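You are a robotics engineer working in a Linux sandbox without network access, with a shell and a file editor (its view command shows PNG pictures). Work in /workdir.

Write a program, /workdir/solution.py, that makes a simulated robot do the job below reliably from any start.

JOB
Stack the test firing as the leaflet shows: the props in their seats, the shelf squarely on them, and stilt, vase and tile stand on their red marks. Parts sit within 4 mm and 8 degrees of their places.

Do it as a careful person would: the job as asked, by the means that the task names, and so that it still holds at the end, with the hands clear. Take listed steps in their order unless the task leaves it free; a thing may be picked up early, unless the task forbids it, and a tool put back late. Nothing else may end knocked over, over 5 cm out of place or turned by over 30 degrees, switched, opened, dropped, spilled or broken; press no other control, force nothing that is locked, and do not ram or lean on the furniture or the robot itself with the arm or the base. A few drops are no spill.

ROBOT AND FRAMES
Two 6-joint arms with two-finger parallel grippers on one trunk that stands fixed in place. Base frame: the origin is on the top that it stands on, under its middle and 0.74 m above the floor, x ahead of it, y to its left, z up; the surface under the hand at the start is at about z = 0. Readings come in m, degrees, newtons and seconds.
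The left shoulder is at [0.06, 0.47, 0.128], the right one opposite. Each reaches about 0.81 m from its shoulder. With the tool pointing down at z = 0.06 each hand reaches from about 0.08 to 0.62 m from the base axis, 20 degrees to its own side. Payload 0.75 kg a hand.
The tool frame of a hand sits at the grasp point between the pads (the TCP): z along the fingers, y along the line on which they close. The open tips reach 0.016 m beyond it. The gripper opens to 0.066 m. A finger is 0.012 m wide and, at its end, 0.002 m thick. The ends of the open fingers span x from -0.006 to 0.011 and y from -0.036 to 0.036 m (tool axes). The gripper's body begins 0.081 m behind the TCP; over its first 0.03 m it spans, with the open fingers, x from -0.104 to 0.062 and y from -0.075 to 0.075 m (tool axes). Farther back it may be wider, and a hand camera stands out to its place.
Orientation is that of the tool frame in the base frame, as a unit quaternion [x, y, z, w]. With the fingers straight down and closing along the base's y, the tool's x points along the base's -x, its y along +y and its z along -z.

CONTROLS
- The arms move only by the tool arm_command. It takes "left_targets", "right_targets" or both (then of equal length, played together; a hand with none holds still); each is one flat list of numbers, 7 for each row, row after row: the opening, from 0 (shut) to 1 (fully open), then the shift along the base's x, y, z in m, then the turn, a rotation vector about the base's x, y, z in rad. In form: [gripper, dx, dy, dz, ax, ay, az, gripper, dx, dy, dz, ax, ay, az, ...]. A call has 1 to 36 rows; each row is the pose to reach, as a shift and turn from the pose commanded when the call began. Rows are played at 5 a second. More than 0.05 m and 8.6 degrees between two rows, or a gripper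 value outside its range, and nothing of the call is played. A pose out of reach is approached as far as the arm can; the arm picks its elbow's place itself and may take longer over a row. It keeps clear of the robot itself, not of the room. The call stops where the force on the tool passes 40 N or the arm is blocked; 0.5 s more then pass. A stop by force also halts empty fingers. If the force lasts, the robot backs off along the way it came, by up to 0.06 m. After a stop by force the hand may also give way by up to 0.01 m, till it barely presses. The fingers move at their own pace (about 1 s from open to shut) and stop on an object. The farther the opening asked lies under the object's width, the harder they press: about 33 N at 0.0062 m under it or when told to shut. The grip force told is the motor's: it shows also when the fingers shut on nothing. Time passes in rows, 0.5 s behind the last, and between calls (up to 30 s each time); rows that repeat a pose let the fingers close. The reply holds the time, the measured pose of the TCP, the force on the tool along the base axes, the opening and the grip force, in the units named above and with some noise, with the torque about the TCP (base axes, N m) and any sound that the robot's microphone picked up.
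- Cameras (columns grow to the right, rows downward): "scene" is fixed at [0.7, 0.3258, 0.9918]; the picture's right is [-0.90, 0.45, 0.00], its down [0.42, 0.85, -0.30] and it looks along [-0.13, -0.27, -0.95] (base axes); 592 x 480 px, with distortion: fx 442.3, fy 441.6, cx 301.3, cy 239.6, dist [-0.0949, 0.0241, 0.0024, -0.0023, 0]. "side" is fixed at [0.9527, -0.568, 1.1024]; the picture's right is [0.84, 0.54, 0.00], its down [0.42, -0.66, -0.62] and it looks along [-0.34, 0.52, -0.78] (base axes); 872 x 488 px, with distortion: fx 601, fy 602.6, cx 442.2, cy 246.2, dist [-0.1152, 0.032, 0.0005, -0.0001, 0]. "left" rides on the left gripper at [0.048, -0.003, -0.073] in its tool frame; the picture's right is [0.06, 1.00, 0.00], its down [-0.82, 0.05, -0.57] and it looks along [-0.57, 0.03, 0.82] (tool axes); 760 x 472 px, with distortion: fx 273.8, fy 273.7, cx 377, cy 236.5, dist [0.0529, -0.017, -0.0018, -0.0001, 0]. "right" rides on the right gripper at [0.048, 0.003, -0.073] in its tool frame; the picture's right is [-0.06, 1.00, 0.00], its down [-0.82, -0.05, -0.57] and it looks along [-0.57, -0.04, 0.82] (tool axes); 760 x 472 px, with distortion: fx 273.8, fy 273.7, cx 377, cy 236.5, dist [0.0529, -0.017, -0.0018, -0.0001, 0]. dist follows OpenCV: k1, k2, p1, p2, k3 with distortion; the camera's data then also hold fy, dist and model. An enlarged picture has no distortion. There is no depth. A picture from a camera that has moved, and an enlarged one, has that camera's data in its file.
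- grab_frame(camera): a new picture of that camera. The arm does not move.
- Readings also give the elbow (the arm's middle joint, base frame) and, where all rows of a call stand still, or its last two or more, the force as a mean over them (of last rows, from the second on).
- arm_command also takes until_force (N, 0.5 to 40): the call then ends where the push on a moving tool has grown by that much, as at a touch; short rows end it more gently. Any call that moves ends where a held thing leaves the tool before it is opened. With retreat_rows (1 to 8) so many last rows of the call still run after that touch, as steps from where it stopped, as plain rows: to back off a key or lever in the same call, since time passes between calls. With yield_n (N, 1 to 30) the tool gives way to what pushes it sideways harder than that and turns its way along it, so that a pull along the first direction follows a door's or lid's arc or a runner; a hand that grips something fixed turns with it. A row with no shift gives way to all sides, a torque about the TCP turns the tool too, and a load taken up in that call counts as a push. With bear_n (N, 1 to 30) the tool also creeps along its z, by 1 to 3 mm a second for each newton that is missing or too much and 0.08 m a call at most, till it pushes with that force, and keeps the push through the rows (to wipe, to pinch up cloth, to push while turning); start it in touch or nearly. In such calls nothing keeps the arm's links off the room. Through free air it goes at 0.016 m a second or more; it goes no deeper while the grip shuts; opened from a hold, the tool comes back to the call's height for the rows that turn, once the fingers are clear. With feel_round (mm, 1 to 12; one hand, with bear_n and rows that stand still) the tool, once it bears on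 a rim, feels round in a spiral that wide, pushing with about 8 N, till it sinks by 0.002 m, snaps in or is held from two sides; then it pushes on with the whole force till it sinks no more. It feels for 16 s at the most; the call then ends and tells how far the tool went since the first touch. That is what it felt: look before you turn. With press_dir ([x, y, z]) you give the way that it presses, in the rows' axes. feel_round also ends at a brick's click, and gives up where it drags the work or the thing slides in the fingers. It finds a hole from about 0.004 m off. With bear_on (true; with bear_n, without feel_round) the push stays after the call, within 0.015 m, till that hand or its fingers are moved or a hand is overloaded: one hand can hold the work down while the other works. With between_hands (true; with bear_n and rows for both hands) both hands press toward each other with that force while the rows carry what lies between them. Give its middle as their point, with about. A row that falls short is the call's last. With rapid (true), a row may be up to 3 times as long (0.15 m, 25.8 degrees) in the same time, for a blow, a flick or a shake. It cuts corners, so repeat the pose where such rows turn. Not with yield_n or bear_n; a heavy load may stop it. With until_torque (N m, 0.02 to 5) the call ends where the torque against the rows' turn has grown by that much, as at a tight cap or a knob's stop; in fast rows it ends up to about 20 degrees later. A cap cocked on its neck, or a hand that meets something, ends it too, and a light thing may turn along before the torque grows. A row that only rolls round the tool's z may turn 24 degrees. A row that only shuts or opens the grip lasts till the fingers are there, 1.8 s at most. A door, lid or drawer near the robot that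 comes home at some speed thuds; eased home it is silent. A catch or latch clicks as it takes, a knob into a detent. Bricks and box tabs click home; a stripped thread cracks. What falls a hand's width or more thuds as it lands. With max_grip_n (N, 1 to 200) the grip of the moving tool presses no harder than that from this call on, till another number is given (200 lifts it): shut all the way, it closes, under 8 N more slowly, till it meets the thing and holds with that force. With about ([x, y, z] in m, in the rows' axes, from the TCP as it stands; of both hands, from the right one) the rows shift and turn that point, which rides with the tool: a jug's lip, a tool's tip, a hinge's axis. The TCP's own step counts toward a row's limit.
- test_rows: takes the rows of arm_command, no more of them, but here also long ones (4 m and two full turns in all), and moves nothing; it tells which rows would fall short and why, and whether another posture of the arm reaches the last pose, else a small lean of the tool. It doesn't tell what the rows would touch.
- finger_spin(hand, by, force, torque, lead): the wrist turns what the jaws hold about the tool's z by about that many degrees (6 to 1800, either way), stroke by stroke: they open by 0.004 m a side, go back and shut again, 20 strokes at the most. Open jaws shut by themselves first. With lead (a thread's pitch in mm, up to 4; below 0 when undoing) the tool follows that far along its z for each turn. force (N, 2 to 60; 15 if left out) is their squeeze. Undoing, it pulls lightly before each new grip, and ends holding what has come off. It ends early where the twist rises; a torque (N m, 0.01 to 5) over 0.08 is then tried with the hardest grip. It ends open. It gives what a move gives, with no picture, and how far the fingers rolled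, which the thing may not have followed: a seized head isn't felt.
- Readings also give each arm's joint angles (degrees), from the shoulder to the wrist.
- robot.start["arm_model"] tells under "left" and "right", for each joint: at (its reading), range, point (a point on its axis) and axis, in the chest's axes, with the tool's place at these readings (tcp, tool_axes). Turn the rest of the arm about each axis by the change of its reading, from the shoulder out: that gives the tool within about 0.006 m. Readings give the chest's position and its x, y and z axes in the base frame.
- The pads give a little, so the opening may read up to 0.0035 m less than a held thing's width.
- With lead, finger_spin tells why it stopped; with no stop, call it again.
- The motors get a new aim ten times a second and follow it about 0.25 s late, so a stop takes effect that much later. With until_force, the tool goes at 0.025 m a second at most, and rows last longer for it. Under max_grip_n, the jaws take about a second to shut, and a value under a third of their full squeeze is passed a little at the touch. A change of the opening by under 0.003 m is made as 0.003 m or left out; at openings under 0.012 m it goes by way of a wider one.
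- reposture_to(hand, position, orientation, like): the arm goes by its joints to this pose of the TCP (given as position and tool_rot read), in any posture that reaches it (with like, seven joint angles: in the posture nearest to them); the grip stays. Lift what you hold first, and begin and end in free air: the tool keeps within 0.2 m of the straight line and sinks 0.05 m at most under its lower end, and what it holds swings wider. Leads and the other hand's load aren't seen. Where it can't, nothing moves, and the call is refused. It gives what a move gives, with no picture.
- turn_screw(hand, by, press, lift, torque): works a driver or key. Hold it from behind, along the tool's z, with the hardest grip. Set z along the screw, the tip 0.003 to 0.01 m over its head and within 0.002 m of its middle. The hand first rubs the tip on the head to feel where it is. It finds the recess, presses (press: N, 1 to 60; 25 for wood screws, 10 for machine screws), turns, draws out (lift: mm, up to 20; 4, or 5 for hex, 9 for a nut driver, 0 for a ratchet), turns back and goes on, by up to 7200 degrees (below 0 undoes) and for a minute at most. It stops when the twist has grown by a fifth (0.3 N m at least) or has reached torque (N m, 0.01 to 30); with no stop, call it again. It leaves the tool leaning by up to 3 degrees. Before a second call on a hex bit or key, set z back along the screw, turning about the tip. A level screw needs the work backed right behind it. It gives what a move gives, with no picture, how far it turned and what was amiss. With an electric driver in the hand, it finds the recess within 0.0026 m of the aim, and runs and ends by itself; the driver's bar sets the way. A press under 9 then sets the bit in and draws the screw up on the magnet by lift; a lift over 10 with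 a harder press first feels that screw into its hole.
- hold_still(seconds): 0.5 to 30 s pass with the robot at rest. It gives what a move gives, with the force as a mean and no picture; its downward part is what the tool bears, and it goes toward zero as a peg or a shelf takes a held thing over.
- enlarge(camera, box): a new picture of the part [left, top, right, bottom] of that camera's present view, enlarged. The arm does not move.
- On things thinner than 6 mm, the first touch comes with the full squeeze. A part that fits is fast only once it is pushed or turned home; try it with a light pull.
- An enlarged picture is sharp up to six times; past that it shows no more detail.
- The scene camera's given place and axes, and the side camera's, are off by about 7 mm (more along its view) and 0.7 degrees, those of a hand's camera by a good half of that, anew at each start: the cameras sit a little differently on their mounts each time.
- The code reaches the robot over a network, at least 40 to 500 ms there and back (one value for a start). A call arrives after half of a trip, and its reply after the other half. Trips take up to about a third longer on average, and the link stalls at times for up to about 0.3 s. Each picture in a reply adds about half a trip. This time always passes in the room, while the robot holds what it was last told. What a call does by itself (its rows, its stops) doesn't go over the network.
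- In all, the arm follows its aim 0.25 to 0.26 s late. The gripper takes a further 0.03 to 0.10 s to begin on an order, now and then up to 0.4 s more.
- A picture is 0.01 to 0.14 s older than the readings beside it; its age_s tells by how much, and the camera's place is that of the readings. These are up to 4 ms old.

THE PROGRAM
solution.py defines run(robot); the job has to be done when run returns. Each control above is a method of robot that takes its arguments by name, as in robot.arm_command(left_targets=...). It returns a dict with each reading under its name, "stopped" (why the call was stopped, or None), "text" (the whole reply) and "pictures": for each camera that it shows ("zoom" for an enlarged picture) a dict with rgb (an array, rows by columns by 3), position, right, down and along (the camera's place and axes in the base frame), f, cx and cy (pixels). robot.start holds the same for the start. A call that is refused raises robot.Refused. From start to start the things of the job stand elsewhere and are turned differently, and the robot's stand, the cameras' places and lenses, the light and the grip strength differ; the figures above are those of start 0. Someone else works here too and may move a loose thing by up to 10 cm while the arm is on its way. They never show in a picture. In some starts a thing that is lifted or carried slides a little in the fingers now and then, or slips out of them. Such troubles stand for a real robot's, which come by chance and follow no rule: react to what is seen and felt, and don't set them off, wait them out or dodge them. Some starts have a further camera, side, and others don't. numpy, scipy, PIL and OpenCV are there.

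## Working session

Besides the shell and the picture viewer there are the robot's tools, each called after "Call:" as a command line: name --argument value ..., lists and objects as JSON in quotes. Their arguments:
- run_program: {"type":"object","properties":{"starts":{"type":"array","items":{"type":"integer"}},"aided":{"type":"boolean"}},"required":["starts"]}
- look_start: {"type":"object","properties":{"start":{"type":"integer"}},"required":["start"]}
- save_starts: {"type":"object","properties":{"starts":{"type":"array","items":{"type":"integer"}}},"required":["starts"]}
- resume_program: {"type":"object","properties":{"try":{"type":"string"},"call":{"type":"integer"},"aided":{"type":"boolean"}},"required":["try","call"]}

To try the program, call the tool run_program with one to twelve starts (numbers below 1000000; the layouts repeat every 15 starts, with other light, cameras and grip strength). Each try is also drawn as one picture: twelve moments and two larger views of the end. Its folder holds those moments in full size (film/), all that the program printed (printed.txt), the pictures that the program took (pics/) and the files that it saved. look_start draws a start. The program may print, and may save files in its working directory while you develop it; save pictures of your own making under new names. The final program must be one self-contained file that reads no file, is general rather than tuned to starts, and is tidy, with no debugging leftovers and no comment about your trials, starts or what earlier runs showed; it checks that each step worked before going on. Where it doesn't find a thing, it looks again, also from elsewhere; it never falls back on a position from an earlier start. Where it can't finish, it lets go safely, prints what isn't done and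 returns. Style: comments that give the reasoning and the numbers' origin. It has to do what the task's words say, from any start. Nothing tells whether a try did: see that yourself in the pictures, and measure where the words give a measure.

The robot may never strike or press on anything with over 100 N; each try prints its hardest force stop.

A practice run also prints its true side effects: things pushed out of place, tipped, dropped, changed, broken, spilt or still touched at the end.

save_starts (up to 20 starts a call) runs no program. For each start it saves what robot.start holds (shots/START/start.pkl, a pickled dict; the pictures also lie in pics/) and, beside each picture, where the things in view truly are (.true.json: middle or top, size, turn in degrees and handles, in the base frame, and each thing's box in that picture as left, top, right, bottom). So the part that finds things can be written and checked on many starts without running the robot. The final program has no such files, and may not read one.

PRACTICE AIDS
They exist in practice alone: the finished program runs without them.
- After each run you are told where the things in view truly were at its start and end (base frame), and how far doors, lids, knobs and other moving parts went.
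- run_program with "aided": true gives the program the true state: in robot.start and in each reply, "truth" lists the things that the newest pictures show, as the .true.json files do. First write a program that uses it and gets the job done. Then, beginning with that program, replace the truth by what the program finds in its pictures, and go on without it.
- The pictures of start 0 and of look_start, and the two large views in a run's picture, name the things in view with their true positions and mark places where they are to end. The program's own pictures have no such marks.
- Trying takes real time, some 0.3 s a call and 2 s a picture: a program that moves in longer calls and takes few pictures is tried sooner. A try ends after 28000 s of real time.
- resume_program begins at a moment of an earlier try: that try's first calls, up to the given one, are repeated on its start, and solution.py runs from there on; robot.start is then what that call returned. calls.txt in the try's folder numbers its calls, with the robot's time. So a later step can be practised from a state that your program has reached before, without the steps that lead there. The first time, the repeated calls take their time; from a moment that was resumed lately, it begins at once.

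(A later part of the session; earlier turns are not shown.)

View /workdir/runs/002_start1/pics/000_side.png

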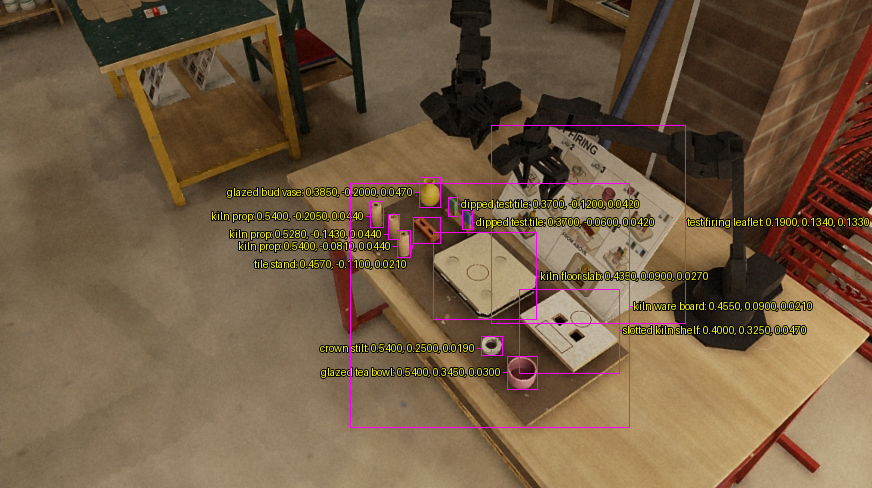

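```bash
cd /workdir; python3 -c "
import pickle, json
for i in range(15):
    s=pickle.load(open(f'shots/{i}/start.pkl','rb'))
    t=json.load(open(f'shots/{i}/pics/000_scene.true.json'))
    print('---',i, list(s['pictures'].keys()), s['left_position'], s['right_position'], s['chest position'], s['arm_model']['left']['point'][1])
    for c in ('scene','side','left'):
        if c in s['pictures']:
            p=s['pictures'][c]; print('   ',c,p['position'],p['along'],p['f'],p['rgb'].shape)
    for th in t['things']:
        print('  ',th['name'],th['centre'],th['size'],th['yaw'],th['tilt'], {k:v for k,v in th.items() if k not in ('name','centre','size','yaw','tilt','box','foot_top_z')})
"
```

```text
--- 0 ['scene', 'right', 'left', 'side'] [0.3156, 0.1586, 0.2323] [0.3054, -0.1769, 0.2326] [-0.0002, -0.0, 0.128] [0.06, 0.47, 0.0]
    scene [0.7    0.3258 0.9918] [-0.1342 -0.2697 -0.9535] 442.3 (480, 592, 3)
    side [ 0.9527 -0.568   1.1024] [-0.3356  0.5221 -0.7841] 601.0 (488, 872, 3)
    left [0.2687 0.1533 0.3063] [ 0.5611  0.0444 -0.8266] 273.8 (472, 760, 3)
   kiln prop [0.54, -0.205, 0.044] [0.026, 0.024, 0.064] 90.0 0 {}
   kiln prop [0.528, -0.143, 0.044] [0.026, 0.024, 0.064] 90.0 0 {}
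   kiln prop [0.54, -0.081, 0.044] [0.026, 0.024, 0.064] 90.0 0 {}
   crown stilt [0.54, 0.25, 0.019] [0.043, 0.041, 0.014] 90.0 0 {}
   glazed tea bowl [0.54, 0.345, 0.03] [0.057, 0.054, 0.036] 90.0 0 {}
   slotted kiln shelf [0.4, 0.325, 0.047] [0.164, 0.124, 0.01] 90.0 0 {}
   glazed bud vase [0.385, -0.2, 0.047] [0.052, 0.049, 0.07] 90.0 0 {}
   tile stand [0.457, -0.11, 0.021] [0.074, 0.026, 0.018] 90.0 0 {}
   dipped test tile [0.37, -0.06, 0.042] [0.026, 0.007, 0.05] 90.0 0 {}
   dipped test tile [0.37, -0.12, 0.042] [0.026, 0.007, 0.05] 90.0 0 {}
   test firing leaflet [0.181, 0.025, 0.133] [0.42, 0.193, 0.265] 89.0 0 {}
   kiln floor slab [0.435, 0.09, 0.027] [0.2, 0.16, 0.03] 90.0 0 {}
   kiln ware board [0.455, 0.09, 0.021] [0.68, 0.28, 0.042] 90.0 0 {}
--- 1 ['scene', 'right', 'left', 'side'] [0.3332, 0.1152, 0.2312] [0.3274, -0.1293, 0.2319] [0.0, 0.0001, 0.1281] [0.06, 0.47, 0.0]
    scene [0.6872 0.1194 1.0318] [-0.1181 -0.0797 -0.9898] 421.8 (480, 592, 3)
    side [1.0435 0.7841 1.032 ] [-0.4042 -0.5766 -0.71  ] 601.0 (488, 872, 3)
    left [0.2885 0.1108 0.3054] [ 0.5626  0.0456 -0.8256] 273.8 (472, 760, 3)
   kiln prop [0.54, -0.205, 0.044] [0.026, 0.024, 0.064] 90.0 0 {}
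   kiln prop [0.528, -0.143, 0.044] [0.026, 0.024, 0.064] 90.0 0 {}
   kiln prop [0.54, -0.081, 0.044] [0.026, 0.024, 0.064] 90.0 0 {}
   crown stilt [0.54, 0.25, 0.019] [0.043, 0.041, 0.014] 90.0 0 {}
   glazed tea bowl [0.54, 0.345, 0.03] [0.057, 0.054, 0.036] 90.0 0 {}
   slotted kiln shelf [0.4, 0.325, 0.047] [0.164, 0.124, 0.01] 90.0 0 {}
   glazed bud vase [0.385, -0.2, 0.047] [0.052, 0.049, 0.07] 90.0 0 {}
   tile stand [0.457, -0.11, 0.021] [0.074, 0.026, 0.018] 90.0 0 {}
   dipped test tile [0.37, -0.06, 0.042] [0.026, 0.007, 0.05] 90.0 0 {}
   dipped test tile [0.37, -0.12, 0.042] [0.026, 0.007, 0.05] 90.0 0 {}
   test firing leaflet [0.19, 0.134, 0.133] [0.42, 0.193, 0.265] 88.0 0 {}
   kiln floor slab [0.435, 0.09, 0.027] [0.2, 0.16, 0.03] 90.0 0 {}
   kiln ware board [0.455, 0.09, 0.021] [0.68, 0.28, 0.042] 90.0 0 {}
--- 2 ['scene', 'right', 'left', 'side'] [0.271, 0.1016, 0.2774] [0.3205, -0.1465, 0.2322] [0.0, -0.0, 0.128] [0.06, 0.47, 0.0]
    scene [0.7017 0.2153 1.0088] [-0.1353 -0.1677 -0.9765] 391.6 (480, 592, 3)
    side [1.0263 0.8303 0.9817] [-0.3991 -0.6159 -0.6792] 601.0 (488, 872, 3)
    left [0.2254 0.0961 0.3516] [ 0.5655  0.0468 -0.8234] 273.8 (472, 760, 3)
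   kiln prop [0.54, -0.205, 0.044] [0.026, 0.024, 0.064] 90.0 0 {}
   kiln prop [0.528, -0.143, 0.044] [0.026, 0.024, 0.064] 90.0 0 {}
   kiln prop [0.54, -0.081, 0.044] [0.026, 0.024, 0.064] 90.0 0 {}
   crown stilt [0.54, 0.25, 0.019] [0.043, 0.041, 0.014] 90.0 0 {}
   glazed tea bowl [0.54, 0.345, 0.03] [0.057, 0.054, 0.036] 90.0 0 {}
   slotted kiln shelf [0.4, 0.325, 0.047] [0.164, 0.124, 0.01] 90.0 0 {}
   glazed bud vase [0.385, -0.2, 0.047] [0.052, 0.049, 0.07] 90.0 0 {}
   tile stand [0.457, -0.11, 0.021] [0.074, 0.026, 0.018] 90.0 0 {}
   dipped test tile [0.37, -0.06, 0.042] [0.026, 0.007, 0.05] 90.0 0 {}
   dipped test tile [0.37, -0.12, 0.042] [0.026, 0.007, 0.05] 90.0 0 {}
   test firing leaflet [0.167, 0.078, 0.133] [0.42, 0.193, 0.265] 93.0 0 {}
   kiln floor slab [0.435, 0.09, 0.027] [0.2, 0.16, 0.03] 90.0 0 {}
   kiln ware board [0.455, 0.09, 0.021] [0.68, 0.28, 0.042] 90.0 0 {}
--- 3 ['scene', 'right', 'left', 'side'] [0.2766, 0.0835, 0.2768] [0.323, -0.1411, 0.2324] [0.0002, -0.0, 0.128] [0.06, 0.47, 0.0]
    scene [0.7043 0.2816 1.0067] [-0.1458 -0.2433 -0.9589] 409.3 (480, 592, 3)
    side [ 0.8623 -0.8107  0.9146] [-0.2726  0.7212 -0.6368] 601.0 (488, 872, 3)
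    left [0.2297 0.0811 0.3508] [ 0.5652  0.0474 -0.8236] 273.8 (472, 760, 3)
   kiln prop [0.54, -0.205, 0.044] [0.026, 0.024, 0.064] 90.0 0 {}
   kiln prop [0.528, -0.143, 0.044] [0.026, 0.024, 0.064] 90.0 0 {}
   kiln prop [0.54, -0.081, 0.044] [0.026, 0.024, 0.064] 90.0 0 {}
   crown stilt [0.54, 0.25, 0.019] [0.043, 0.041, 0.014] 90.0 0 {}
   glazed tea bowl [0.54, 0.345, 0.03] [0.057, 0.054, 0.036] 90.0 0 {}
   slotted kiln shelf [0.4, 0.325, 0.047] [0.164, 0.124, 0.01] 90.0 0 {}
   glazed bud vase [0.385, -0.2, 0.047] [0.052, 0.049, 0.07] 90.0 0 {}
   tile stand [0.457, -0.11, 0.021] [0.074, 0.026, 0.018] 90.0 0 {}
   dipped test tile [0.37, -0.06, 0.042] [0.026, 0.007, 0.05] 90.0 0 {}
   dipped test tile [0.37, -0.12, 0.042] [0.026, 0.007, 0.05] 90.0 0 {}
   test firing leaflet [0.167, 0.009, 0.133] [0.42, 0.193, 0.265] 89.0 0 {}
   kiln floor slab [0.435, 0.09, 0.027] [0.2, 0.16, 0.03] 90.0 0 {}
   kiln ware board [0.455, 0.09, 0.021] [0.68, 0.28, 0.042] 90.0 0 {}
--- 4 ['scene', 'right', 'left', 'side'] [0.2726, 0.096, 0.2779] [0.3134, -0.1617, 0.2323] [0.0002, 0.0001, 0.1281] [0.06, 0.47, 0.0]
    scene [0.4525 0.0685 1.0358] [ 0.1017 -0.0041 -0.9948] 517.3 (480, 592, 3)
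    side [ 1.1471 -0.4836  1.0396] [-0.4885  0.4718 -0.734 ] 601.0 (488, 872, 3)
    left [0.2266 0.0909 0.3519] [ 0.565   0.0461 -0.8237] 273.8 (472, 760, 3)
   kiln prop [0.54, -0.205, 0.044] [0.026, 0.024, 0.064] 90.0 0 {}
   kiln prop [0.528, -0.143, 0.044] [0.026, 0.024, 0.064] 90.0 0 {}
   kiln prop [0.54, -0.081, 0.044] [0.026, 0.024, 0.064] 90.0 0 {}
   crown stilt [0.54, 0.25, 0.019] [0.043, 0.041, 0.014] 90.0 0 {}
   glazed tea bowl [0.54, 0.345, 0.03] [0.057, 0.054, 0.036] 90.0 0 {}
   slotted kiln shelf [0.4, 0.325, 0.047] [0.164, 0.124, 0.01] 90.0 0 {}
   glazed bud vase [0.385, -0.2, 0.047] [0.052, 0.049, 0.07] 90.0 0 {}
   tile stand [0.457, -0.11, 0.021] [0.074, 0.026, 0.018] 90.0 0 {}
   dipped test tile [0.37, -0.06, 0.042] [0.026, 0.007, 0.05] 90.0 0 {}
   dipped test tile [0.37, -0.12, 0.042] [0.026, 0.007, 0.05] 90.0 0 {}
   test firing leaflet [0.181, 0.018, 0.133] [0.42, 0.193, 0.265] 94.0 0 {}
   kiln floor slab [0.435, 0.09, 0.027] [0.2, 0.16, 0.03] 90.0 0 {}
   kiln ware board [0.455, 0.09, 0.021] [0.68, 0.28, 0.042] 90.0 0 {}
--- 5 ['scene', 'right', 'left', 'side'] [0.3171, 0.1556, 0.2323] [0.314, -0.1605, 0.2329] [-0.0001, -0.0, 0.128] [0.06, 0.47, 0.0]
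    scene [0.7062 0.2754 1.0144] [-0.1316 -0.2189 -0.9668] 446.3 (480, 592, 3)
    side [ 0.8039 -0.4684  0.7836] [-0.3073  0.6033 -0.7359] 551.0 (488, 872, 3)
    left [0.27   0.1535 0.3062] [ 0.5625  0.0453 -0.8255] 273.8 (472, 760, 3)
   kiln prop [0.54, -0.205, 0.044] [0.026, 0.024, 0.064] 90.0 0 {}
   kiln prop [0.528, -0.143, 0.044] [0.026, 0.024, 0.064] 90.0 0 {}
   kiln prop [0.54, -0.081, 0.044] [0.026, 0.024, 0.064] 90.0 0 {}
   crown stilt [0.54, 0.25, 0.019] [0.043, 0.041, 0.014] 90.0 0 {}
   glazed tea bowl [0.54, 0.345, 0.03] [0.057, 0.054, 0.036] 90.0 0 {}
   slotted kiln shelf [0.4, 0.325, 0.047] [0.164, 0.124, 0.01] 90.0 0 {}
   glazed bud vase [0.385, -0.2, 0.047] [0.052, 0.049, 0.07] 90.0 0 {}
   tile stand [0.457, -0.11, 0.021] [0.074, 0.026, 0.018] 90.0 0 {}
   dipped test tile [0.37, -0.06, 0.042] [0.026, 0.007, 0.05] 90.0 0 {}
   dipped test tile [0.37, -0.12, 0.042] [0.026, 0.007, 0.05] 90.0 0 {}
   test firing leaflet [0.168, 0.058, 0.133] [0.42, 0.193, 0.265] 87.0 0 {}
   kiln floor slab [0.435, 0.09, 0.027] [0.2, 0.16, 0.03] 90.0 0 {}
   kiln ware board [0.455, 0.09, 0.021] [0.68, 0.28, 0.042] 90.0 0 {}
--- 6 ['scene', 'right', 'left', 'side'] [0.3356, 0.1084, 0.2312] [0.3207, -0.1454, 0.232] [0.0001, -0.0001, 0.1279] [0.06, 0.47, 0.0]
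    scene [0.712  0.2705 1.0209] [-0.1534 -0.2383 -0.959 ] 425.1 (480, 592, 3)
    side [ 0.9629 -0.4282  0.7307] [-0.4773  0.5618 -0.6757] 582.6 (488, 872, 3)
    left [0.2908 0.1035 0.3057] [ 0.5618  0.0461 -0.8261] 273.8 (472, 760, 3)
   kiln prop [0.54, -0.205, 0.044] [0.026, 0.024, 0.064] 90.0 0 {}
   kiln prop [0.528, -0.143, 0.044] [0.026, 0.024, 0.064] 90.0 0 {}
   kiln prop [0.54, -0.081, 0.044] [0.026, 0.024, 0.064] 90.0 0 {}
   crown stilt [0.54, 0.25, 0.019] [0.043, 0.041, 0.014] 90.0 0 {}
   glazed tea bowl [0.54, 0.345, 0.03] [0.057, 0.054, 0.036] 90.0 0 {}
   slotted kiln shelf [0.4, 0.325, 0.047] [0.164, 0.124, 0.01] 90.0 0 {}
   glazed bud vase [0.385, -0.2, 0.047] [0.052, 0.049, 0.07] 90.0 0 {}
   tile stand [0.457, -0.11, 0.021] [0.074, 0.026, 0.018] 90.0 0 {}
   dipped test tile [0.37, -0.06, 0.042] [0.026, 0.007, 0.05] 90.0 0 {}
   dipped test tile [0.37, -0.12, 0.042] [0.026, 0.007, 0.05] 90.0 0 {}
   test firing leaflet [0.174, 0.041, 0.133] [0.42, 0.193, 0.265] 85.0 0 {}
   kiln floor slab [0.435, 0.09, 0.027] [0.2, 0.16, 0.03] 90.0 0 {}
   kiln ware board [0.455, 0.09, 0.021] [0.68, 0.28, 0.042] 90.0 0 {}
--- 7 ['scene', 'right', 'left', 'side'] [0.336, 0.1085, 0.2312] [0.3044, -0.1803, 0.2827] [-0.0001, 0.0001, 0.128] [0.06, 0.47, 0.0]
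    scene [0.784  0.024  1.0049] [-0.2488  0.062  -0.9666] 492.3 (480, 592, 3)
    side [0.827  0.6214 0.7896] [-0.3306 -0.6183 -0.713 ] 526.4 (488, 872, 3)
    left [0.2876 0.105  0.3052] [ 0.5624  0.0473 -0.8255] 273.8 (472, 760, 3)
   kiln prop [0.54, -0.205, 0.044] [0.026, 0.024, 0.064] 90.0 0 {}
   kiln prop [0.528, -0.143, 0.044] [0.026, 0.024, 0.064] 90.0 0 {}
   kiln prop [0.54, -0.081, 0.044] [0.026, 0.024, 0.064] 90.0 0 {}
   crown stilt [0.54, 0.25, 0.019] [0.043, 0.041, 0.014] 90.0 0 {}
   glazed tea bowl [0.54, 0.345, 0.03] [0.057, 0.054, 0.036] 90.0 0 {}
   slotted kiln shelf [0.4, 0.325, 0.047] [0.164, 0.124, 0.01] 90.0 0 {}
   glazed bud vase [0.385, -0.2, 0.047] [0.052, 0.049, 0.07] 90.0 0 {}
   tile stand [0.457, -0.11, 0.021] [0.074, 0.026, 0.018] 90.0 0 {}
   dipped test tile [0.37, -0.06, 0.042] [0.026, 0.007, 0.05] 90.0 0 {}
   dipped test tile [0.37, -0.12, 0.042] [0.026, 0.007, 0.05] 90.0 0 {}
   test firing leaflet [0.188, 0.105, 0.133] [0.42, 0.193, 0.265] 90.0 0 {}
   kiln floor slab [0.435, 0.09, 0.027] [0.2, 0.16, 0.03] 90.0 0 {}
   kiln ware board [0.455, 0.09, 0.021] [0.68, 0.28, 0.042] 90.0 0 {}
--- 8 ['scene', 'right', 'left', 'side'] [0.3405, 0.0933, 0.2316] [0.3058, -0.1753, 0.2558] [-0.0001, 0.0, 0.1281] [0.06, 0.47, 0.0]
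    scene [ 0.6816 -0.0484  1.0162] [-0.0838  0.1624 -0.9832] 396.0 (480, 592, 3)
    side [0.7231 0.6183 0.8263] [-0.2444 -0.6061 -0.7569] 507.0 (488, 872, 3)
    left [0.2921 0.0888 0.3056] [ 0.5642  0.0451 -0.8244] 273.8 (472, 760, 3)
   kiln prop [0.54, -0.205, 0.044] [0.026, 0.024, 0.064] 90.0 0 {}
   kiln prop [0.528, -0.143, 0.044] [0.026, 0.024, 0.064] 90.0 0 {}
   kiln prop [0.54, -0.081, 0.044] [0.026, 0.024, 0.064] 90.0 0 {}
   crown stilt [0.54, 0.25, 0.019] [0.043, 0.041, 0.014] 90.0 0 {}
   glazed tea bowl [0.54, 0.345, 0.03] [0.057, 0.054, 0.036] 90.0 0 {}
   slotted kiln shelf [0.4, 0.325, 0.047] [0.164, 0.124, 0.01] 90.0 0 {}
   glazed bud vase [0.385, -0.2, 0.047] [0.052, 0.049, 0.07] 90.0 0 {}
   tile stand [0.457, -0.11, 0.021] [0.074, 0.026, 0.018] 90.0 0 {}
   dipped test tile [0.37, -0.06, 0.042] [0.026, 0.007, 0.05] 90.0 0 {}
   dipped test tile [0.37, -0.12, 0.042] [0.026, 0.007, 0.05] 90.0 0 {}
   kiln floor slab [0.435, 0.09, 0.027] [0.2, 0.16, 0.03] 90.0 0 {}
   test firing leaflet [0.164, 0.157, 0.133] [0.42, 0.193, 0.265] 91.0 0 {}
   kiln ware board [0.455, 0.09, 0.021] [0.68, 0.28, 0.042] 90.0 0 {}
--- 9 ['scene', 'right', 'left', 'side'] [0.3381, 0.1018, 0.2313] [0.3064, -0.1756, 0.2612] [-0.0002, -0.0001, 0.1281] [0.06, 0.47, 0.0]
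    scene [0.692  0.1018 1.0404] [-0.1324 -0.0698 -0.9887] 433.2 (480, 592, 3)
    side [1.094  0.5744 1.1493] [-0.4425 -0.4226 -0.7909] 601.0 (488, 872, 3)
    left [0.2917 0.0994 0.3057] [ 0.5622  0.0456 -0.8258] 273.8 (472, 760, 3)
   kiln prop [0.54, -0.205, 0.044] [0.026, 0.024, 0.064] 90.0 0 {}
   kiln prop [0.528, -0.143, 0.044] [0.026, 0.024, 0.064] 90.0 0 {}
   kiln prop [0.54, -0.081, 0.044] [0.026, 0.024, 0.064] 90.0 0 {}
   crown stilt [0.54, 0.25, 0.019] [0.043, 0.041, 0.014] 90.0 0 {}
   glazed tea bowl [0.54, 0.345, 0.03] [0.057, 0.054, 0.036] 90.0 0 {}
   slotted kiln shelf [0.4, 0.325, 0.047] [0.164, 0.124, 0.01] 90.0 0 {}
   glazed bud vase [0.385, -0.2, 0.047] [0.052, 0.049, 0.07] 90.0 0 {}
   tile stand [0.457, -0.11, 0.021] [0.074, 0.026, 0.018] 90.0 0 {}
   dipped test tile [0.37, -0.06, 0.042] [0.026, 0.007, 0.05] 90.0 0 {}
   dipped test tile [0.37, -0.12, 0.042] [0.026, 0.007, 0.05] 90.0 0 {}
   test firing leaflet [0.178, 0.063, 0.133] [0.42, 0.193, 0.265] 86.0 0 {}
   kiln floor slab [0.435, 0.09, 0.027] [0.2, 0.16, 0.03] 90.0 0 {}
   kiln ware board [0.455, 0.09, 0.021] [0.68, 0.28, 0.042] 90.0 0 {}
--- 10 ['scene', 'right', 'left', 'side'] [0.2804, 0.0684, 0.2824] [0.3354, -0.2495, 0.2335] [0.0, 0.0, 0.1279] [0.06, 0.47, 0.0]
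    scene [0.7485 0.044  1.0129] [-0.1989 -0.092  -0.9757] 437.4 (480, 592, 3)
    side [0.9968 0.6199 1.1011] [-0.3753 -0.5144 -0.7711] 601.0 (488, 872, 3)
    left [0.2352 0.0632 0.3567] [ 0.5656  0.0467 -0.8234] 273.8 (472, 760, 3)
   kiln prop [0.54, -0.305, 0.044] [0.026, 0.024, 0.064] 90.0 0 {}
   kiln prop [0.528, -0.243, 0.044] [0.026, 0.024, 0.064] 90.0 0 {}
   kiln prop [0.54, -0.181, 0.044] [0.026, 0.024, 0.064] 90.0 0 {}
   crown stilt [0.54, 0.15, 0.019] [0.043, 0.041, 0.014] 90.0 0 {}
   glazed tea bowl [0.54, 0.245, 0.03] [0.057, 0.054, 0.036] 90.0 0 {}
   slotted kiln shelf [0.4, 0.225, 0.047] [0.164, 0.124, 0.01] 90.0 0 {}
   glazed bud vase [0.385, -0.3, 0.047] [0.052, 0.049, 0.07] 90.0 0 {}
   tile stand [0.457, -0.21, 0.021] [0.074, 0.026, 0.018] 90.0 0 {}
   dipped test tile [0.37, -0.16, 0.042] [0.026, 0.007, 0.05] 90.0 0 {}
   dipped test tile [0.37, -0.22, 0.042] [0.026, 0.007, 0.05] 90.0 0 {}
   test firing leaflet [0.186, 0.094, 0.133] [0.42, 0.193, 0.265] 92.0 0 {}
   kiln floor slab [0.435, -0.01, 0.027] [0.2, 0.16, 0.03] 90.0 0 {}
   kiln ware board [0.455, -0.01, 0.021] [0.68, 0.28, 0.042] 90.0 0 {}
--- 11 ['scene', 'right', 'left', 'side'] [0.3158, 0.158, 0.2328] [0.3194, -0.1482, 0.233] [-0.0001, -0.0, 0.1282] [0.06, 0.47, 0.0]
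    scene [0.8445 0.2778 1.3325] [-0.2248 -0.169  -0.9596] 582.4 (480, 592, 3)
    side [0.6554 0.6859 0.7794] [-0.1558 -0.6763 -0.7199] 516.8 (488, 872, 3)
    left [0.2691 0.1522 0.3065] [ 0.5635  0.0434 -0.8249] 273.8 (472, 760, 3)
   kiln prop [0.54, -0.205, 0.044] [0.026, 0.024, 0.064] 90.0 0 {}
   kiln prop [0.528, -0.143, 0.044] [0.026, 0.024, 0.064] 90.0 0 {}
   kiln prop [0.54, -0.081, 0.044] [0.026, 0.024, 0.064] 90.0 0 {}
   crown stilt [0.54, 0.25, 0.019] [0.043, 0.041, 0.014] 90.0 0 {}
   glazed tea bowl [0.54, 0.345, 0.03] [0.057, 0.054, 0.036] 90.0 0 {}
   slotted kiln shelf [0.4, 0.325, 0.047] [0.164, 0.124, 0.01] 90.0 0 {}
   glazed bud vase [0.385, -0.2, 0.047] [0.052, 0.049, 0.07] 90.0 0 {}
   tile stand [0.457, -0.11, 0.021] [0.074, 0.026, 0.018] 90.0 0 {}
   dipped test tile [0.37, -0.06, 0.042] [0.026, 0.007, 0.05] 90.0 0 {}
   dipped test tile [0.37, -0.12, 0.042] [0.026, 0.007, 0.05] 90.0 0 {}
   test firing leaflet [0.18, 0.077, 0.133] [0.42, 0.193, 0.265] 93.0 0 {}
   kiln floor slab [0.435, 0.09, 0.027] [0.2, 0.16, 0.03] 90.0 0 {}
   kiln ware board [0.455, 0.09, 0.021] [0.68, 0.28, 0.042] 90.0 0 {}
--- 12 ['scene', 'right', 'left', 'side'] [0.3205, 0.1492, 0.2325] [0.308, -0.1719, 0.2667] [-0.0001, -0.0001, 0.1282] [0.06, 0.47, 0.0]
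    scene [0.7117 0.1228 1.0355] [-0.1495 -0.0899 -0.9847] 432.3 (480, 592, 3)
    side [ 0.7211 -0.5349  0.7521] [-0.2358  0.6718 -0.7022] 549.2 (488, 872, 3)
    left [0.2745 0.1472 0.3067] [ 0.5632  0.0448 -0.8252] 273.8 (472, 760, 3)
   kiln prop [0.54, -0.205, 0.044] [0.026, 0.024, 0.064] 90.0 0 {}
   kiln prop [0.528, -0.143, 0.044] [0.026, 0.024, 0.064] 90.0 0 {}
   kiln prop [0.54, -0.081, 0.044] [0.026, 0.024, 0.064] 90.0 0 {}
   crown stilt [0.54, 0.25, 0.019] [0.043, 0.041, 0.014] 90.0 0 {}
   glazed tea bowl [0.54, 0.345, 0.03] [0.057, 0.054, 0.036] 90.0 0 {}
   slotted kiln shelf [0.4, 0.325, 0.047] [0.164, 0.124, 0.01] 90.0 0 {}
   glazed bud vase [0.385, -0.2, 0.047] [0.052, 0.049, 0.07] 90.0 0 {}
   tile stand [0.457, -0.11, 0.021] [0.074, 0.026, 0.018] 90.0 0 {}
   dipped test tile [0.37, -0.06, 0.042] [0.026, 0.007, 0.05] 90.0 0 {}
   dipped test tile [0.37, -0.12, 0.042] [0.026, 0.007, 0.05] 90.0 0 {}
   test firing leaflet [0.176, 0.074, 0.133] [0.42, 0.193, 0.265] 86.0 0 {}
   kiln floor slab [0.435, 0.09, 0.027] [0.2, 0.16, 0.03] 90.0 0 {}
   kiln ware board [0.455, 0.09, 0.021] [0.68, 0.28, 0.042] 90.0 0 {}
--- 13 ['scene', 'right', 'left', 'side'] [0.3405, 0.0929, 0.2313] [0.3295, -0.1236, 0.2322] [-0.0001, -0.0, 0.1281] [0.06, 0.47, 0.0]
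    scene [0.7058 0.1698 1.0149] [-0.1392 -0.1214 -0.9828] 395.7 (480, 592, 3)
    side [1.0705 0.7094 1.0561] [-0.4373 -0.528  -0.728 ] 601.0 (488, 872, 3)
    left [0.2935 0.0901 0.3044] [ 0.5625  0.0459 -0.8255] 273.8 (472, 760, 3)
   kiln prop [0.54, -0.205, 0.044] [0.026, 0.024, 0.064] 90.0 0 {}
   kiln prop [0.528, -0.143, 0.044] [0.026, 0.024, 0.064] 90.0 0 {}
   kiln prop [0.54, -0.081, 0.044] [0.026, 0.024, 0.064] 90.0 0 {}
   crown stilt [0.54, 0.25, 0.019] [0.043, 0.041, 0.014] 90.0 0 {}
   glazed tea bowl [0.54, 0.345, 0.03] [0.057, 0.054, 0.036] 90.0 0 {}
   slotted kiln shelf [0.4, 0.325, 0.047] [0.164, 0.124, 0.01] 90.0 0 {}
   glazed bud vase [0.385, -0.2, 0.047] [0.052, 0.049, 0.07] 90.0 0 {}
   tile stand [0.457, -0.11, 0.021] [0.074, 0.026, 0.018] 90.0 0 {}
   dipped test tile [0.37, -0.06, 0.042] [0.026, 0.007, 0.05] 90.0 0 {}
   dipped test tile [0.37, -0.12, 0.042] [0.026, 0.007, 0.05] 90.0 0 {}
   test firing leaflet [0.172, 0.124, 0.133] [0.42, 0.193, 0.265] 94.0 0 {}
   kiln floor slab [0.435, 0.09, 0.027] [0.2, 0.16, 0.03] 90.0 0 {}
   kiln ware board [0.455, 0.09, 0.021] [0.68, 0.28, 0.042] 90.0 0 {}
--- 14 ['scene', 'right', 'left', 'side'] [0.3255, 0.1366, 0.2318] [0.3261, -0.1324, 0.2323] [-0.0001, 0.0001, 0.1279] [0.06, 0.47, 0.0]
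    scene [0.6932 0.2598 1.0127] [-0.1407 -0.2143 -0.9666] 405.5 (480, 592, 3)
    side [ 0.917  -0.3033  0.8445] [-0.3993  0.4075 -0.8213] 506.2 (488, 872, 3)
    left [0.2771 0.1337 0.306 ] [ 0.5621  0.0464 -0.8257] 273.8 (472, 760, 3)
   kiln prop [0.54, -0.205, 0.044] [0.026, 0.024, 0.064] 90.0 0 {}
   kiln prop [0.528, -0.143, 0.044] [0.026, 0.024, 0.064] 90.0 0 {}
   kiln prop [0.54, -0.081, 0.044] [0.026, 0.024, 0.064] 90.0 0 {}
   crown stilt [0.54, 0.25, 0.019] [0.043, 0.041, 0.014] 90.0 0 {}
   glazed tea bowl [0.54, 0.345, 0.03] [0.057, 0.054, 0.036] 90.0 0 {}
   slotted kiln shelf [0.4, 0.325, 0.047] [0.164, 0.124, 0.01] 90.0 0 {}
   glazed bud vase [0.385, -0.2, 0.047] [0.052, 0.049, 0.07] 90.0 0 {}
   tile stand [0.457, -0.11, 0.021] [0.074, 0.026, 0.018] 90.0 0 {}
   dipped test tile [0.37, -0.06, 0.042] [0.026, 0.007, 0.05] 90.0 0 {}
   dipped test tile [0.37, -0.12, 0.042] [0.026, 0.007, 0.05] 90.0 0 {}
   test firing leaflet [0.193, 0.155, 0.133] [0.42, 0.193, 0.265] 88.0 0 {}
   kiln floor slab [0.435, 0.09, 0.027] [0.2, 0.16, 0.03] 90.0 0 {}
   kiln ware board [0.455, 0.09, 0.021] [0.68, 0.28, 0.042] 90.0 0 {}
```

```bash
cd /workdir; mkdir -p v; python3 -c "
import cv2, numpy as np
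ims=[cv2.imread(f'shots/{i}/pics/000_scene.png') for i in range(15)]
rows=[np.hstack(ims[i:i+3]) for i in range(0,15,3)]
cv2.imwrite('v/scenes_a.png',np.vstack(rows[:3]))
cv2.imwrite('v/scenes_b.png',np.vstack(rows[3:]))
ims=[cv2.imread(f'shots/{i}/pics/000_side.png') for i in (5,6,7,8,11,14)]
cv2.imwrite('v/sides.png',np.vstack([np.hstack(ims[i:i+2]) for i in range(0,6,2)]))
"
```

```text
(no output)
```

View /workdir/v/scenes_a.png

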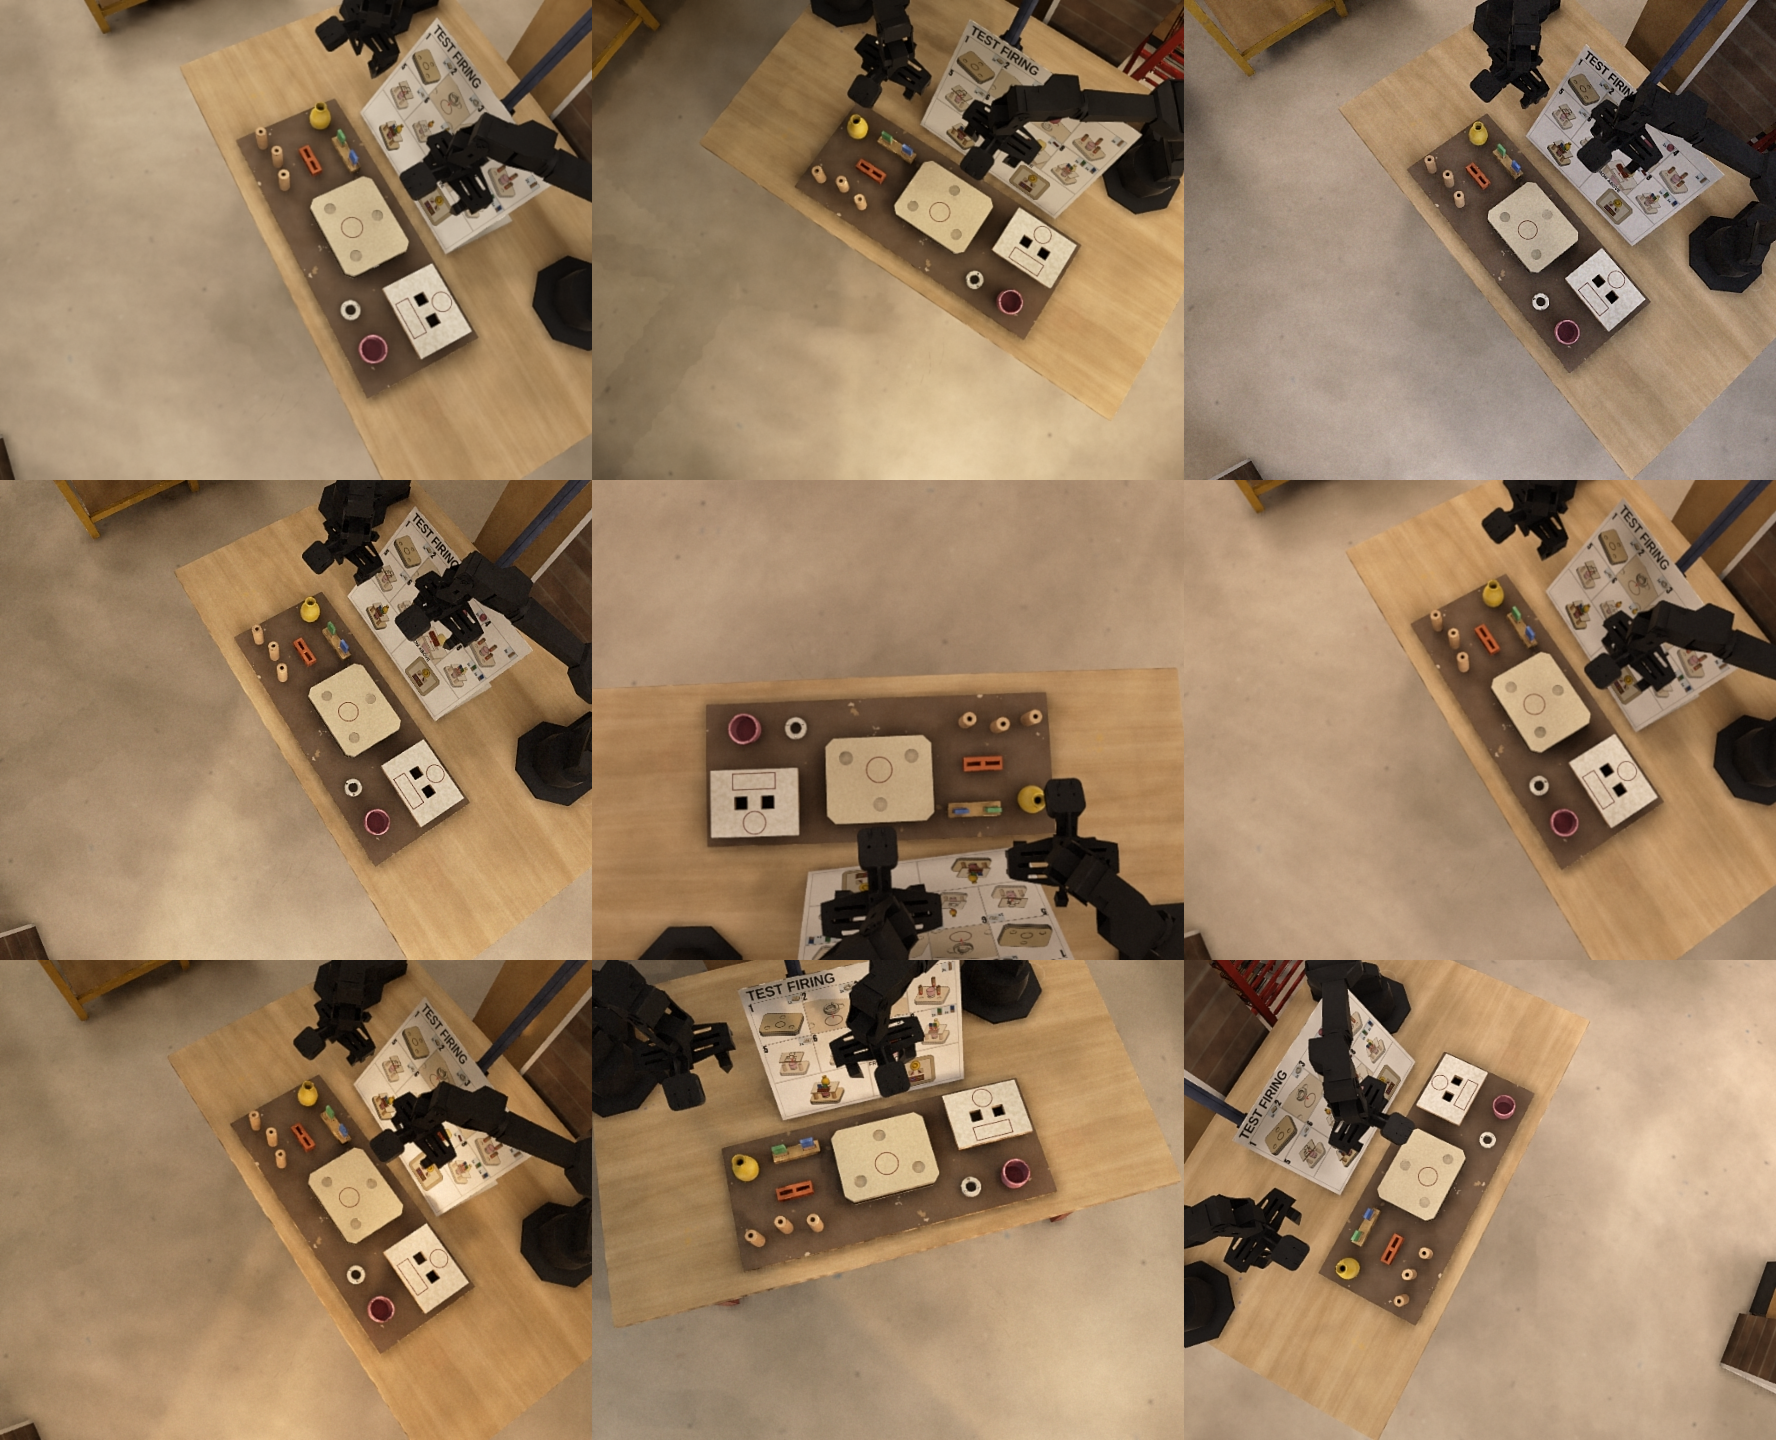

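View /workdir/v/sides.png

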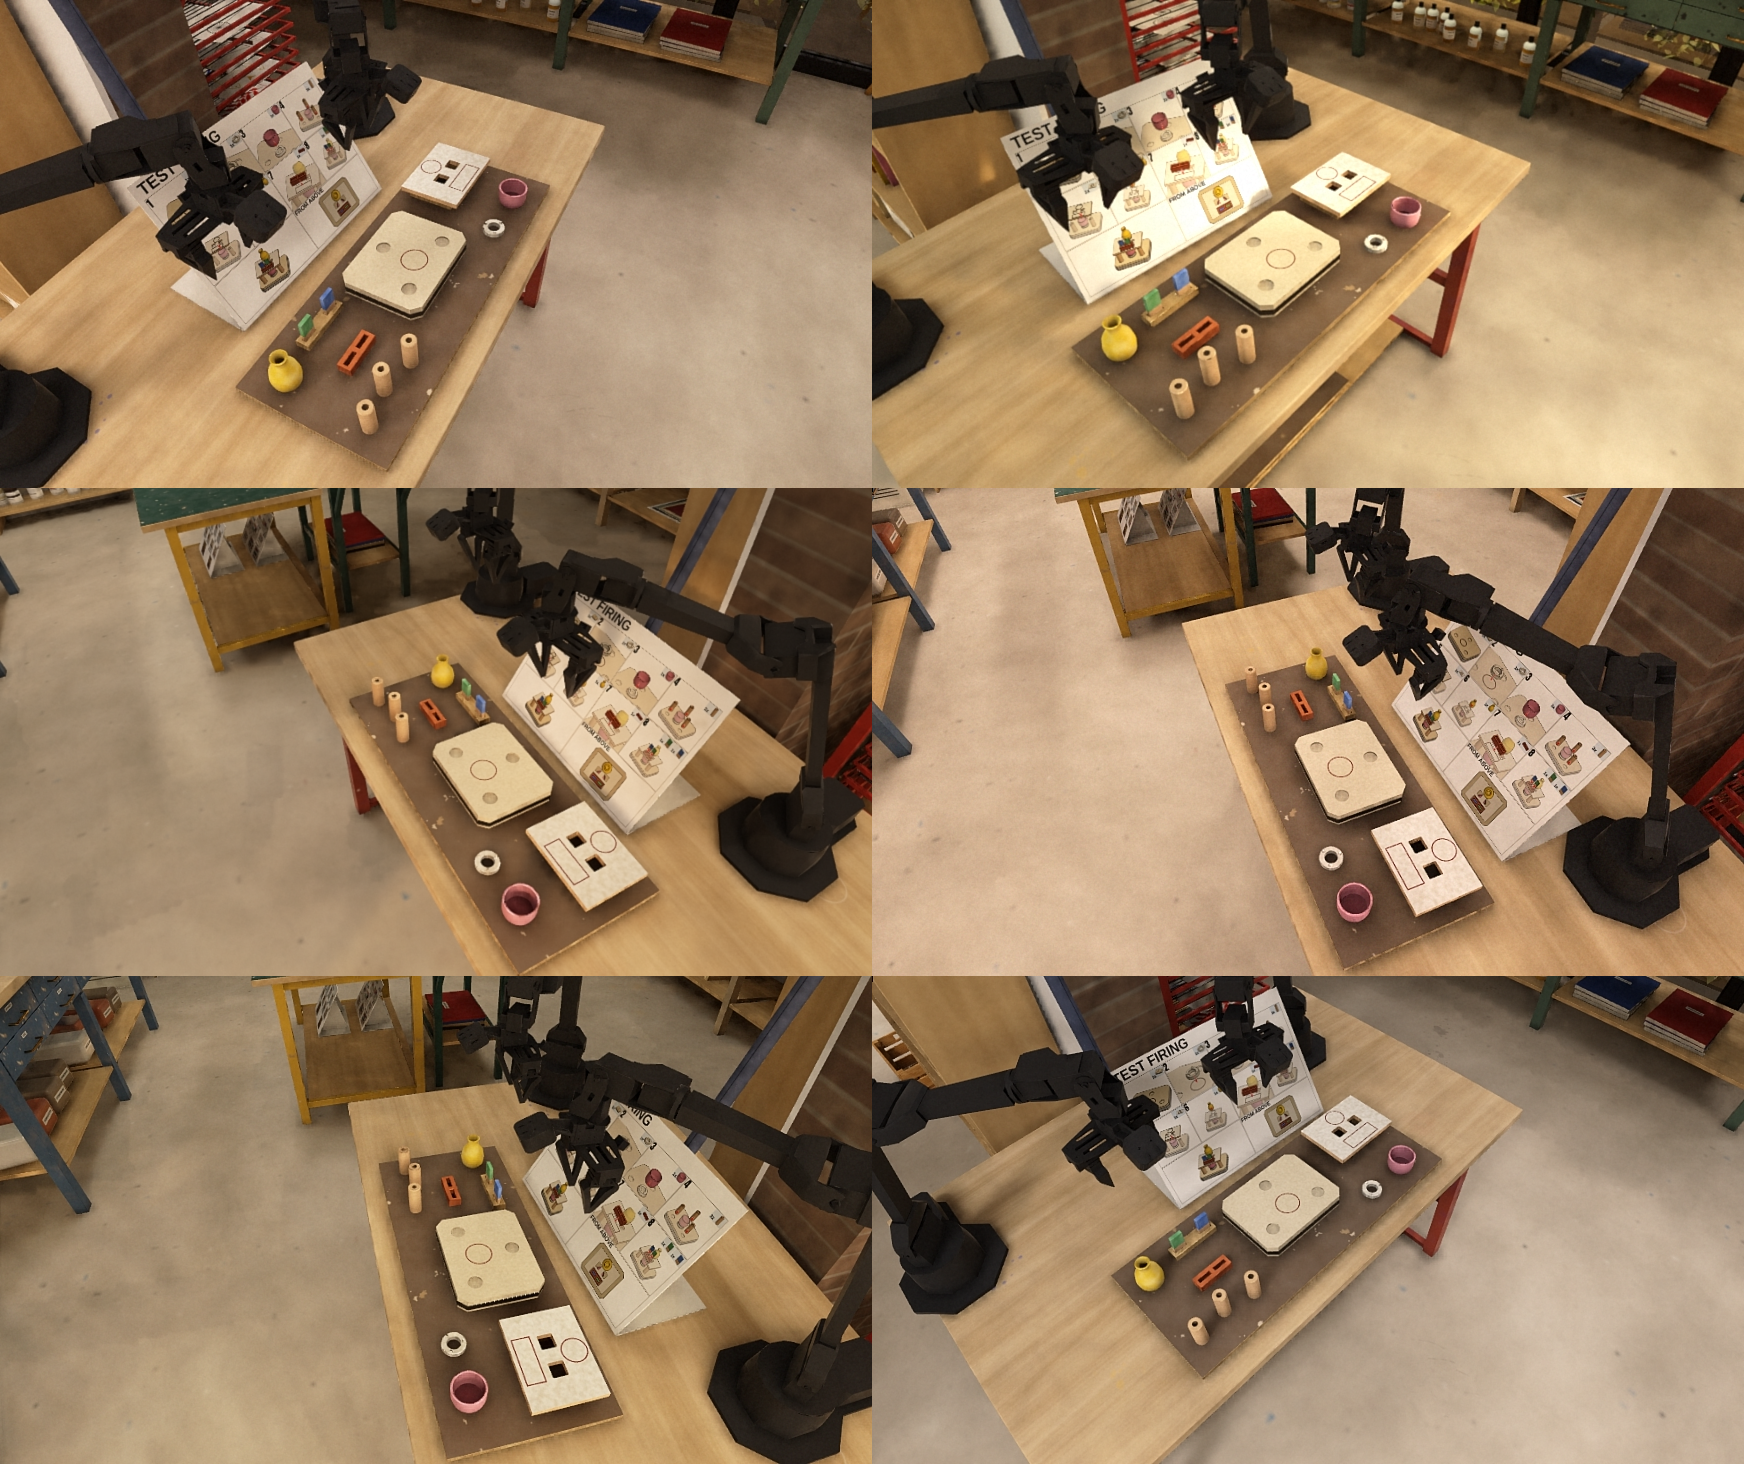

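```bash
cd /workdir; cat > solution.py <<'EOF'
import numpy as np, cv2, pickle
from scipy.spatial.transform import Rotation as Rot
def proj(p, X):
    X=np.atleast_2d(X)-p['position']
    x=X@p['right']/(X@p['along']); y=X@p['down']/(X@p['along'])
    return np.c_[x*p['f']+p['cx'], y*p['f']+p['cy']]
def zoom(robot,cam,X,half,name):
    p=robot.start['pictures'][cam]
    u,v=proj(p,X)[0]
    r=robot.enlarge(camera=cam,box=[int(u-half),int(v-half),int(u+half),int(v+half)])
    z=r['pictures']['zoom']
    print(name,{k:(v if k!='rgb' else v.shape) for k,v in z.items()}, r['time'])
    cv2.imwrite(name+'.png',z['rgb'][...,::-1])
def run(robot):
    s=robot.start
    L=[];R=[]
    l0=np.array(s['left_position']); r0=np.array(s['right_position'])
    dl=np.array([0.36,0.50,0.26])-l0; dr=np.array([0.36,-0.45,0.26])-r0
    n=12
    for i in range(1,n+1):
        L+= [1,*(dl*i/n),0,0,0]; R+=[1,*(dr*i/n),0,0,0]
    r=robot.arm_command(left_targets=L,right_targets=R)
    print(r['text']); print(r.keys(), r['pictures'].keys())
    t=[th for th in s['truth'] if 'leaflet' in th['name']] if isinstance(s['truth'],list) else s['truth']
    print(s['truth'])
    c=np.array([0.188,0.105,0.133])
    zoom(robot,'scene',c,115,'leaf_all')
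    k=0
    for z,x in ((0.18,0.16),(0.06,0.23)):
        for y in (-0.12,0,0.12):
            zoom(robot,'scene',[x,0.105+y,z],48,f'leaf_{k}'); k+=1
    zoom(robot,'side',c,150,'leaf_side')
    for nm,X in dict(props=[0.535,-0.143,0.04],stilt=[0.54,0.3,0.02],shelf=[0.4,0.325,0.04],vase=[0.385,-0.17,0.04],tiles=[0.41,-0.09,0.03],slab=[0.435,0.09,0.04]).items():
        zoom(robot,'side',X,75 if nm in('slab','shelf') else 45,'side_'+nm)
        zoom(robot,'scene',X,65 if nm in('slab','shelf') else 45,'scene_'+nm)
EOF
```

```text
(no output)
```

Call:
run_program --starts '[7]' --aided true

```text
start 7: the program crashed; ended at 3 s after 2 calls; force stops 0; side effects: none; picture: runs/003_start7/film.png
truly, at the start (base frame, m): kiln prop middle [0.54, -0.205, 0.044], turned 90.0 degrees; kiln prop middle [0.528, -0.143, 0.044], turned 90.0 degrees; kiln prop middle [0.54, -0.081, 0.044], turned 90.0 degrees; crown stilt middle [0.54, 0.25, 0.019], turned 90.0 degrees; glazed tea bowl middle [0.54, 0.345, 0.03], turned 90.0 degrees; slotted kiln shelf middle [0.4, 0.325, 0.047], turned 90.0 degrees; glazed bud vase middle [0.385, -0.2, 0.047], turned 90.0 degrees; tile stand middle [0.457, -0.11, 0.021], turned 90.0 degrees; dipped test tile middle [0.37, -0.06, 0.042], turned 90.0 degrees; dipped test tile middle [0.37, -0.12, 0.042], turned 90.0 degrees; test firing leaflet middle [0.188, 0.105, 0.133], turned 90.0 degrees; kiln floor slab middle [0.435, 0.09, 0.027], turned 90.0 degrees; kiln ware board middle [0.455, 0.09, 0.021], turned 90.0 degrees
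truly, at the end (base frame, m): kiln prop middle [0.54, -0.205, 0.044], turned 90.0 degrees; kiln prop middle [0.528, -0.143, 0.044], turned 90.0 degrees; kiln prop middle [0.54, -0.081, 0.044], turned 90.0 degrees; crown stilt middle [0.54, 0.25, 0.019], turned 90.0 degrees; glazed tea bowl middle [0.54, 0.345, 0.03], turned 90.0 degrees; slotted kiln shelf middle [0.4, 0.325, 0.047], turned 90.0 degrees; glazed bud vase middle [0.385, -0.2, 0.047], turned 90.0 degrees; tile stand middle [0.457, -0.11, 0.021], turned 90.0 degrees; dipped test tile middle [0.37, -0.06, 0.042], turned 90.0 degrees; dipped test tile middle [0.37, -0.12, 0.042], turned 90.0 degrees
tilt': 0, 'foot_top_z': [0.012, 0.076]}, {'name': 'kiln prop', 'centre': [0.528, -0.143, 0.044], 'size': [0.026, 0.024, 0.064], 'yaw': 90.0, 'tilt': 0, 'foot_top_z': [0.012, 0.076]}, {'name': 'kiln prop', 'centre': [0.54, -0.081, 0.044], 'size': [0.026, 0.024, 0.064], 'yaw': 90.0, 'tilt': 0, 'foot_top_z': [0.012, 0.076]}, {'name': 'crown stilt', 'centre': [0.54, 0.25, 0.019], 'size': [0.043, 0.041, 0.014], 'yaw': 90.0, 'tilt': 0, 'foot_top_z': [0.012, 0.026]}, {'name': 'glazed tea bowl', 'centre': [0.54, 0.345, 0.03], 'size': [0.057, 0.054, 0.036], 'yaw': 90.0, 'tilt': 0, 'foot_top_z': [0.012, 0.048]}, {'name': 'slotted kiln shelf', 'centre': [0.4, 0.325, 0.047], 'size': [0.164, 0.124, 0.01], 'yaw': 90.0, 'tilt': 0, 'foot_top_z': [0.042, 0.052]}, {'name': 'glazed bud vase', 'centre': [0.385, -0.2, 0.047], 'size': [0.052, 0.049, 0.07], 'yaw': 90.0, 'tilt': 0, 'foot_top_z': [0.012, 0.082]}, {'name': 'tile stand', 'centre': [0.457, -0.11, 0.021], 'size': [0.074, 0.026, 0.018], 'yaw': 90.0, 'tilt': 0, 'foot_top_z': [0.012, 0.03]}, {'name': 'dipped test tile', 'centre': [0.37, -0.06, 0.042], 'size': [0.026, 0.007,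 0.05], 'yaw': 90.0, 'tilt': 0, 'foot_top_z': [0.017, 0.067]}, {'name': 'dipped test tile', 'centre': [0.37, -0.12, 0.042], 'size': [0.026, 0.007, 0.05], 'yaw': 90.0, 'tilt': 0, 'foot_top_z': [0.017, 0.067]}, {'name': 'test firing leaflet', 'centre': [0.188, 0.105, 0.133], 'size': [0.42, 0.193, 0.265], 'yaw': 90.0, 'tilt': 0, 'foot_top_z': [0.0, 0.265]}, {'name': 'kiln floor slab', 'centre': [0.435, 0.09, 0.027], 'size': [0.2, 0.16, 0.03], 'yaw': 90.0, 'tilt': 0, 'foot_top_z': [0.012, 0.042]}, {'name': 'kiln ware board', 'centre': [0.455, 0.09, 0.021], 'size': [0.68, 0.28, 0.042], 'yaw': 90.0, 'tilt': 0, 'foot_top_z': [0.0, 0.042]}]
Traceback (most recent call last):
  File "solution.py", line 27, in run
    zoom(robot,'scene',c,115,'leaf_all')
    ~~~~^^^^^^^^^^^^^^^^^^^^^^^^^^^^^^^^
  File "solution.py", line 10, in zoom
    r=robot.enlarge(camera=cam,box=[int(u-half),int(v-half),int(u+half),int(v+half)])
Refused: -50 is not a number from 0 to 480
```

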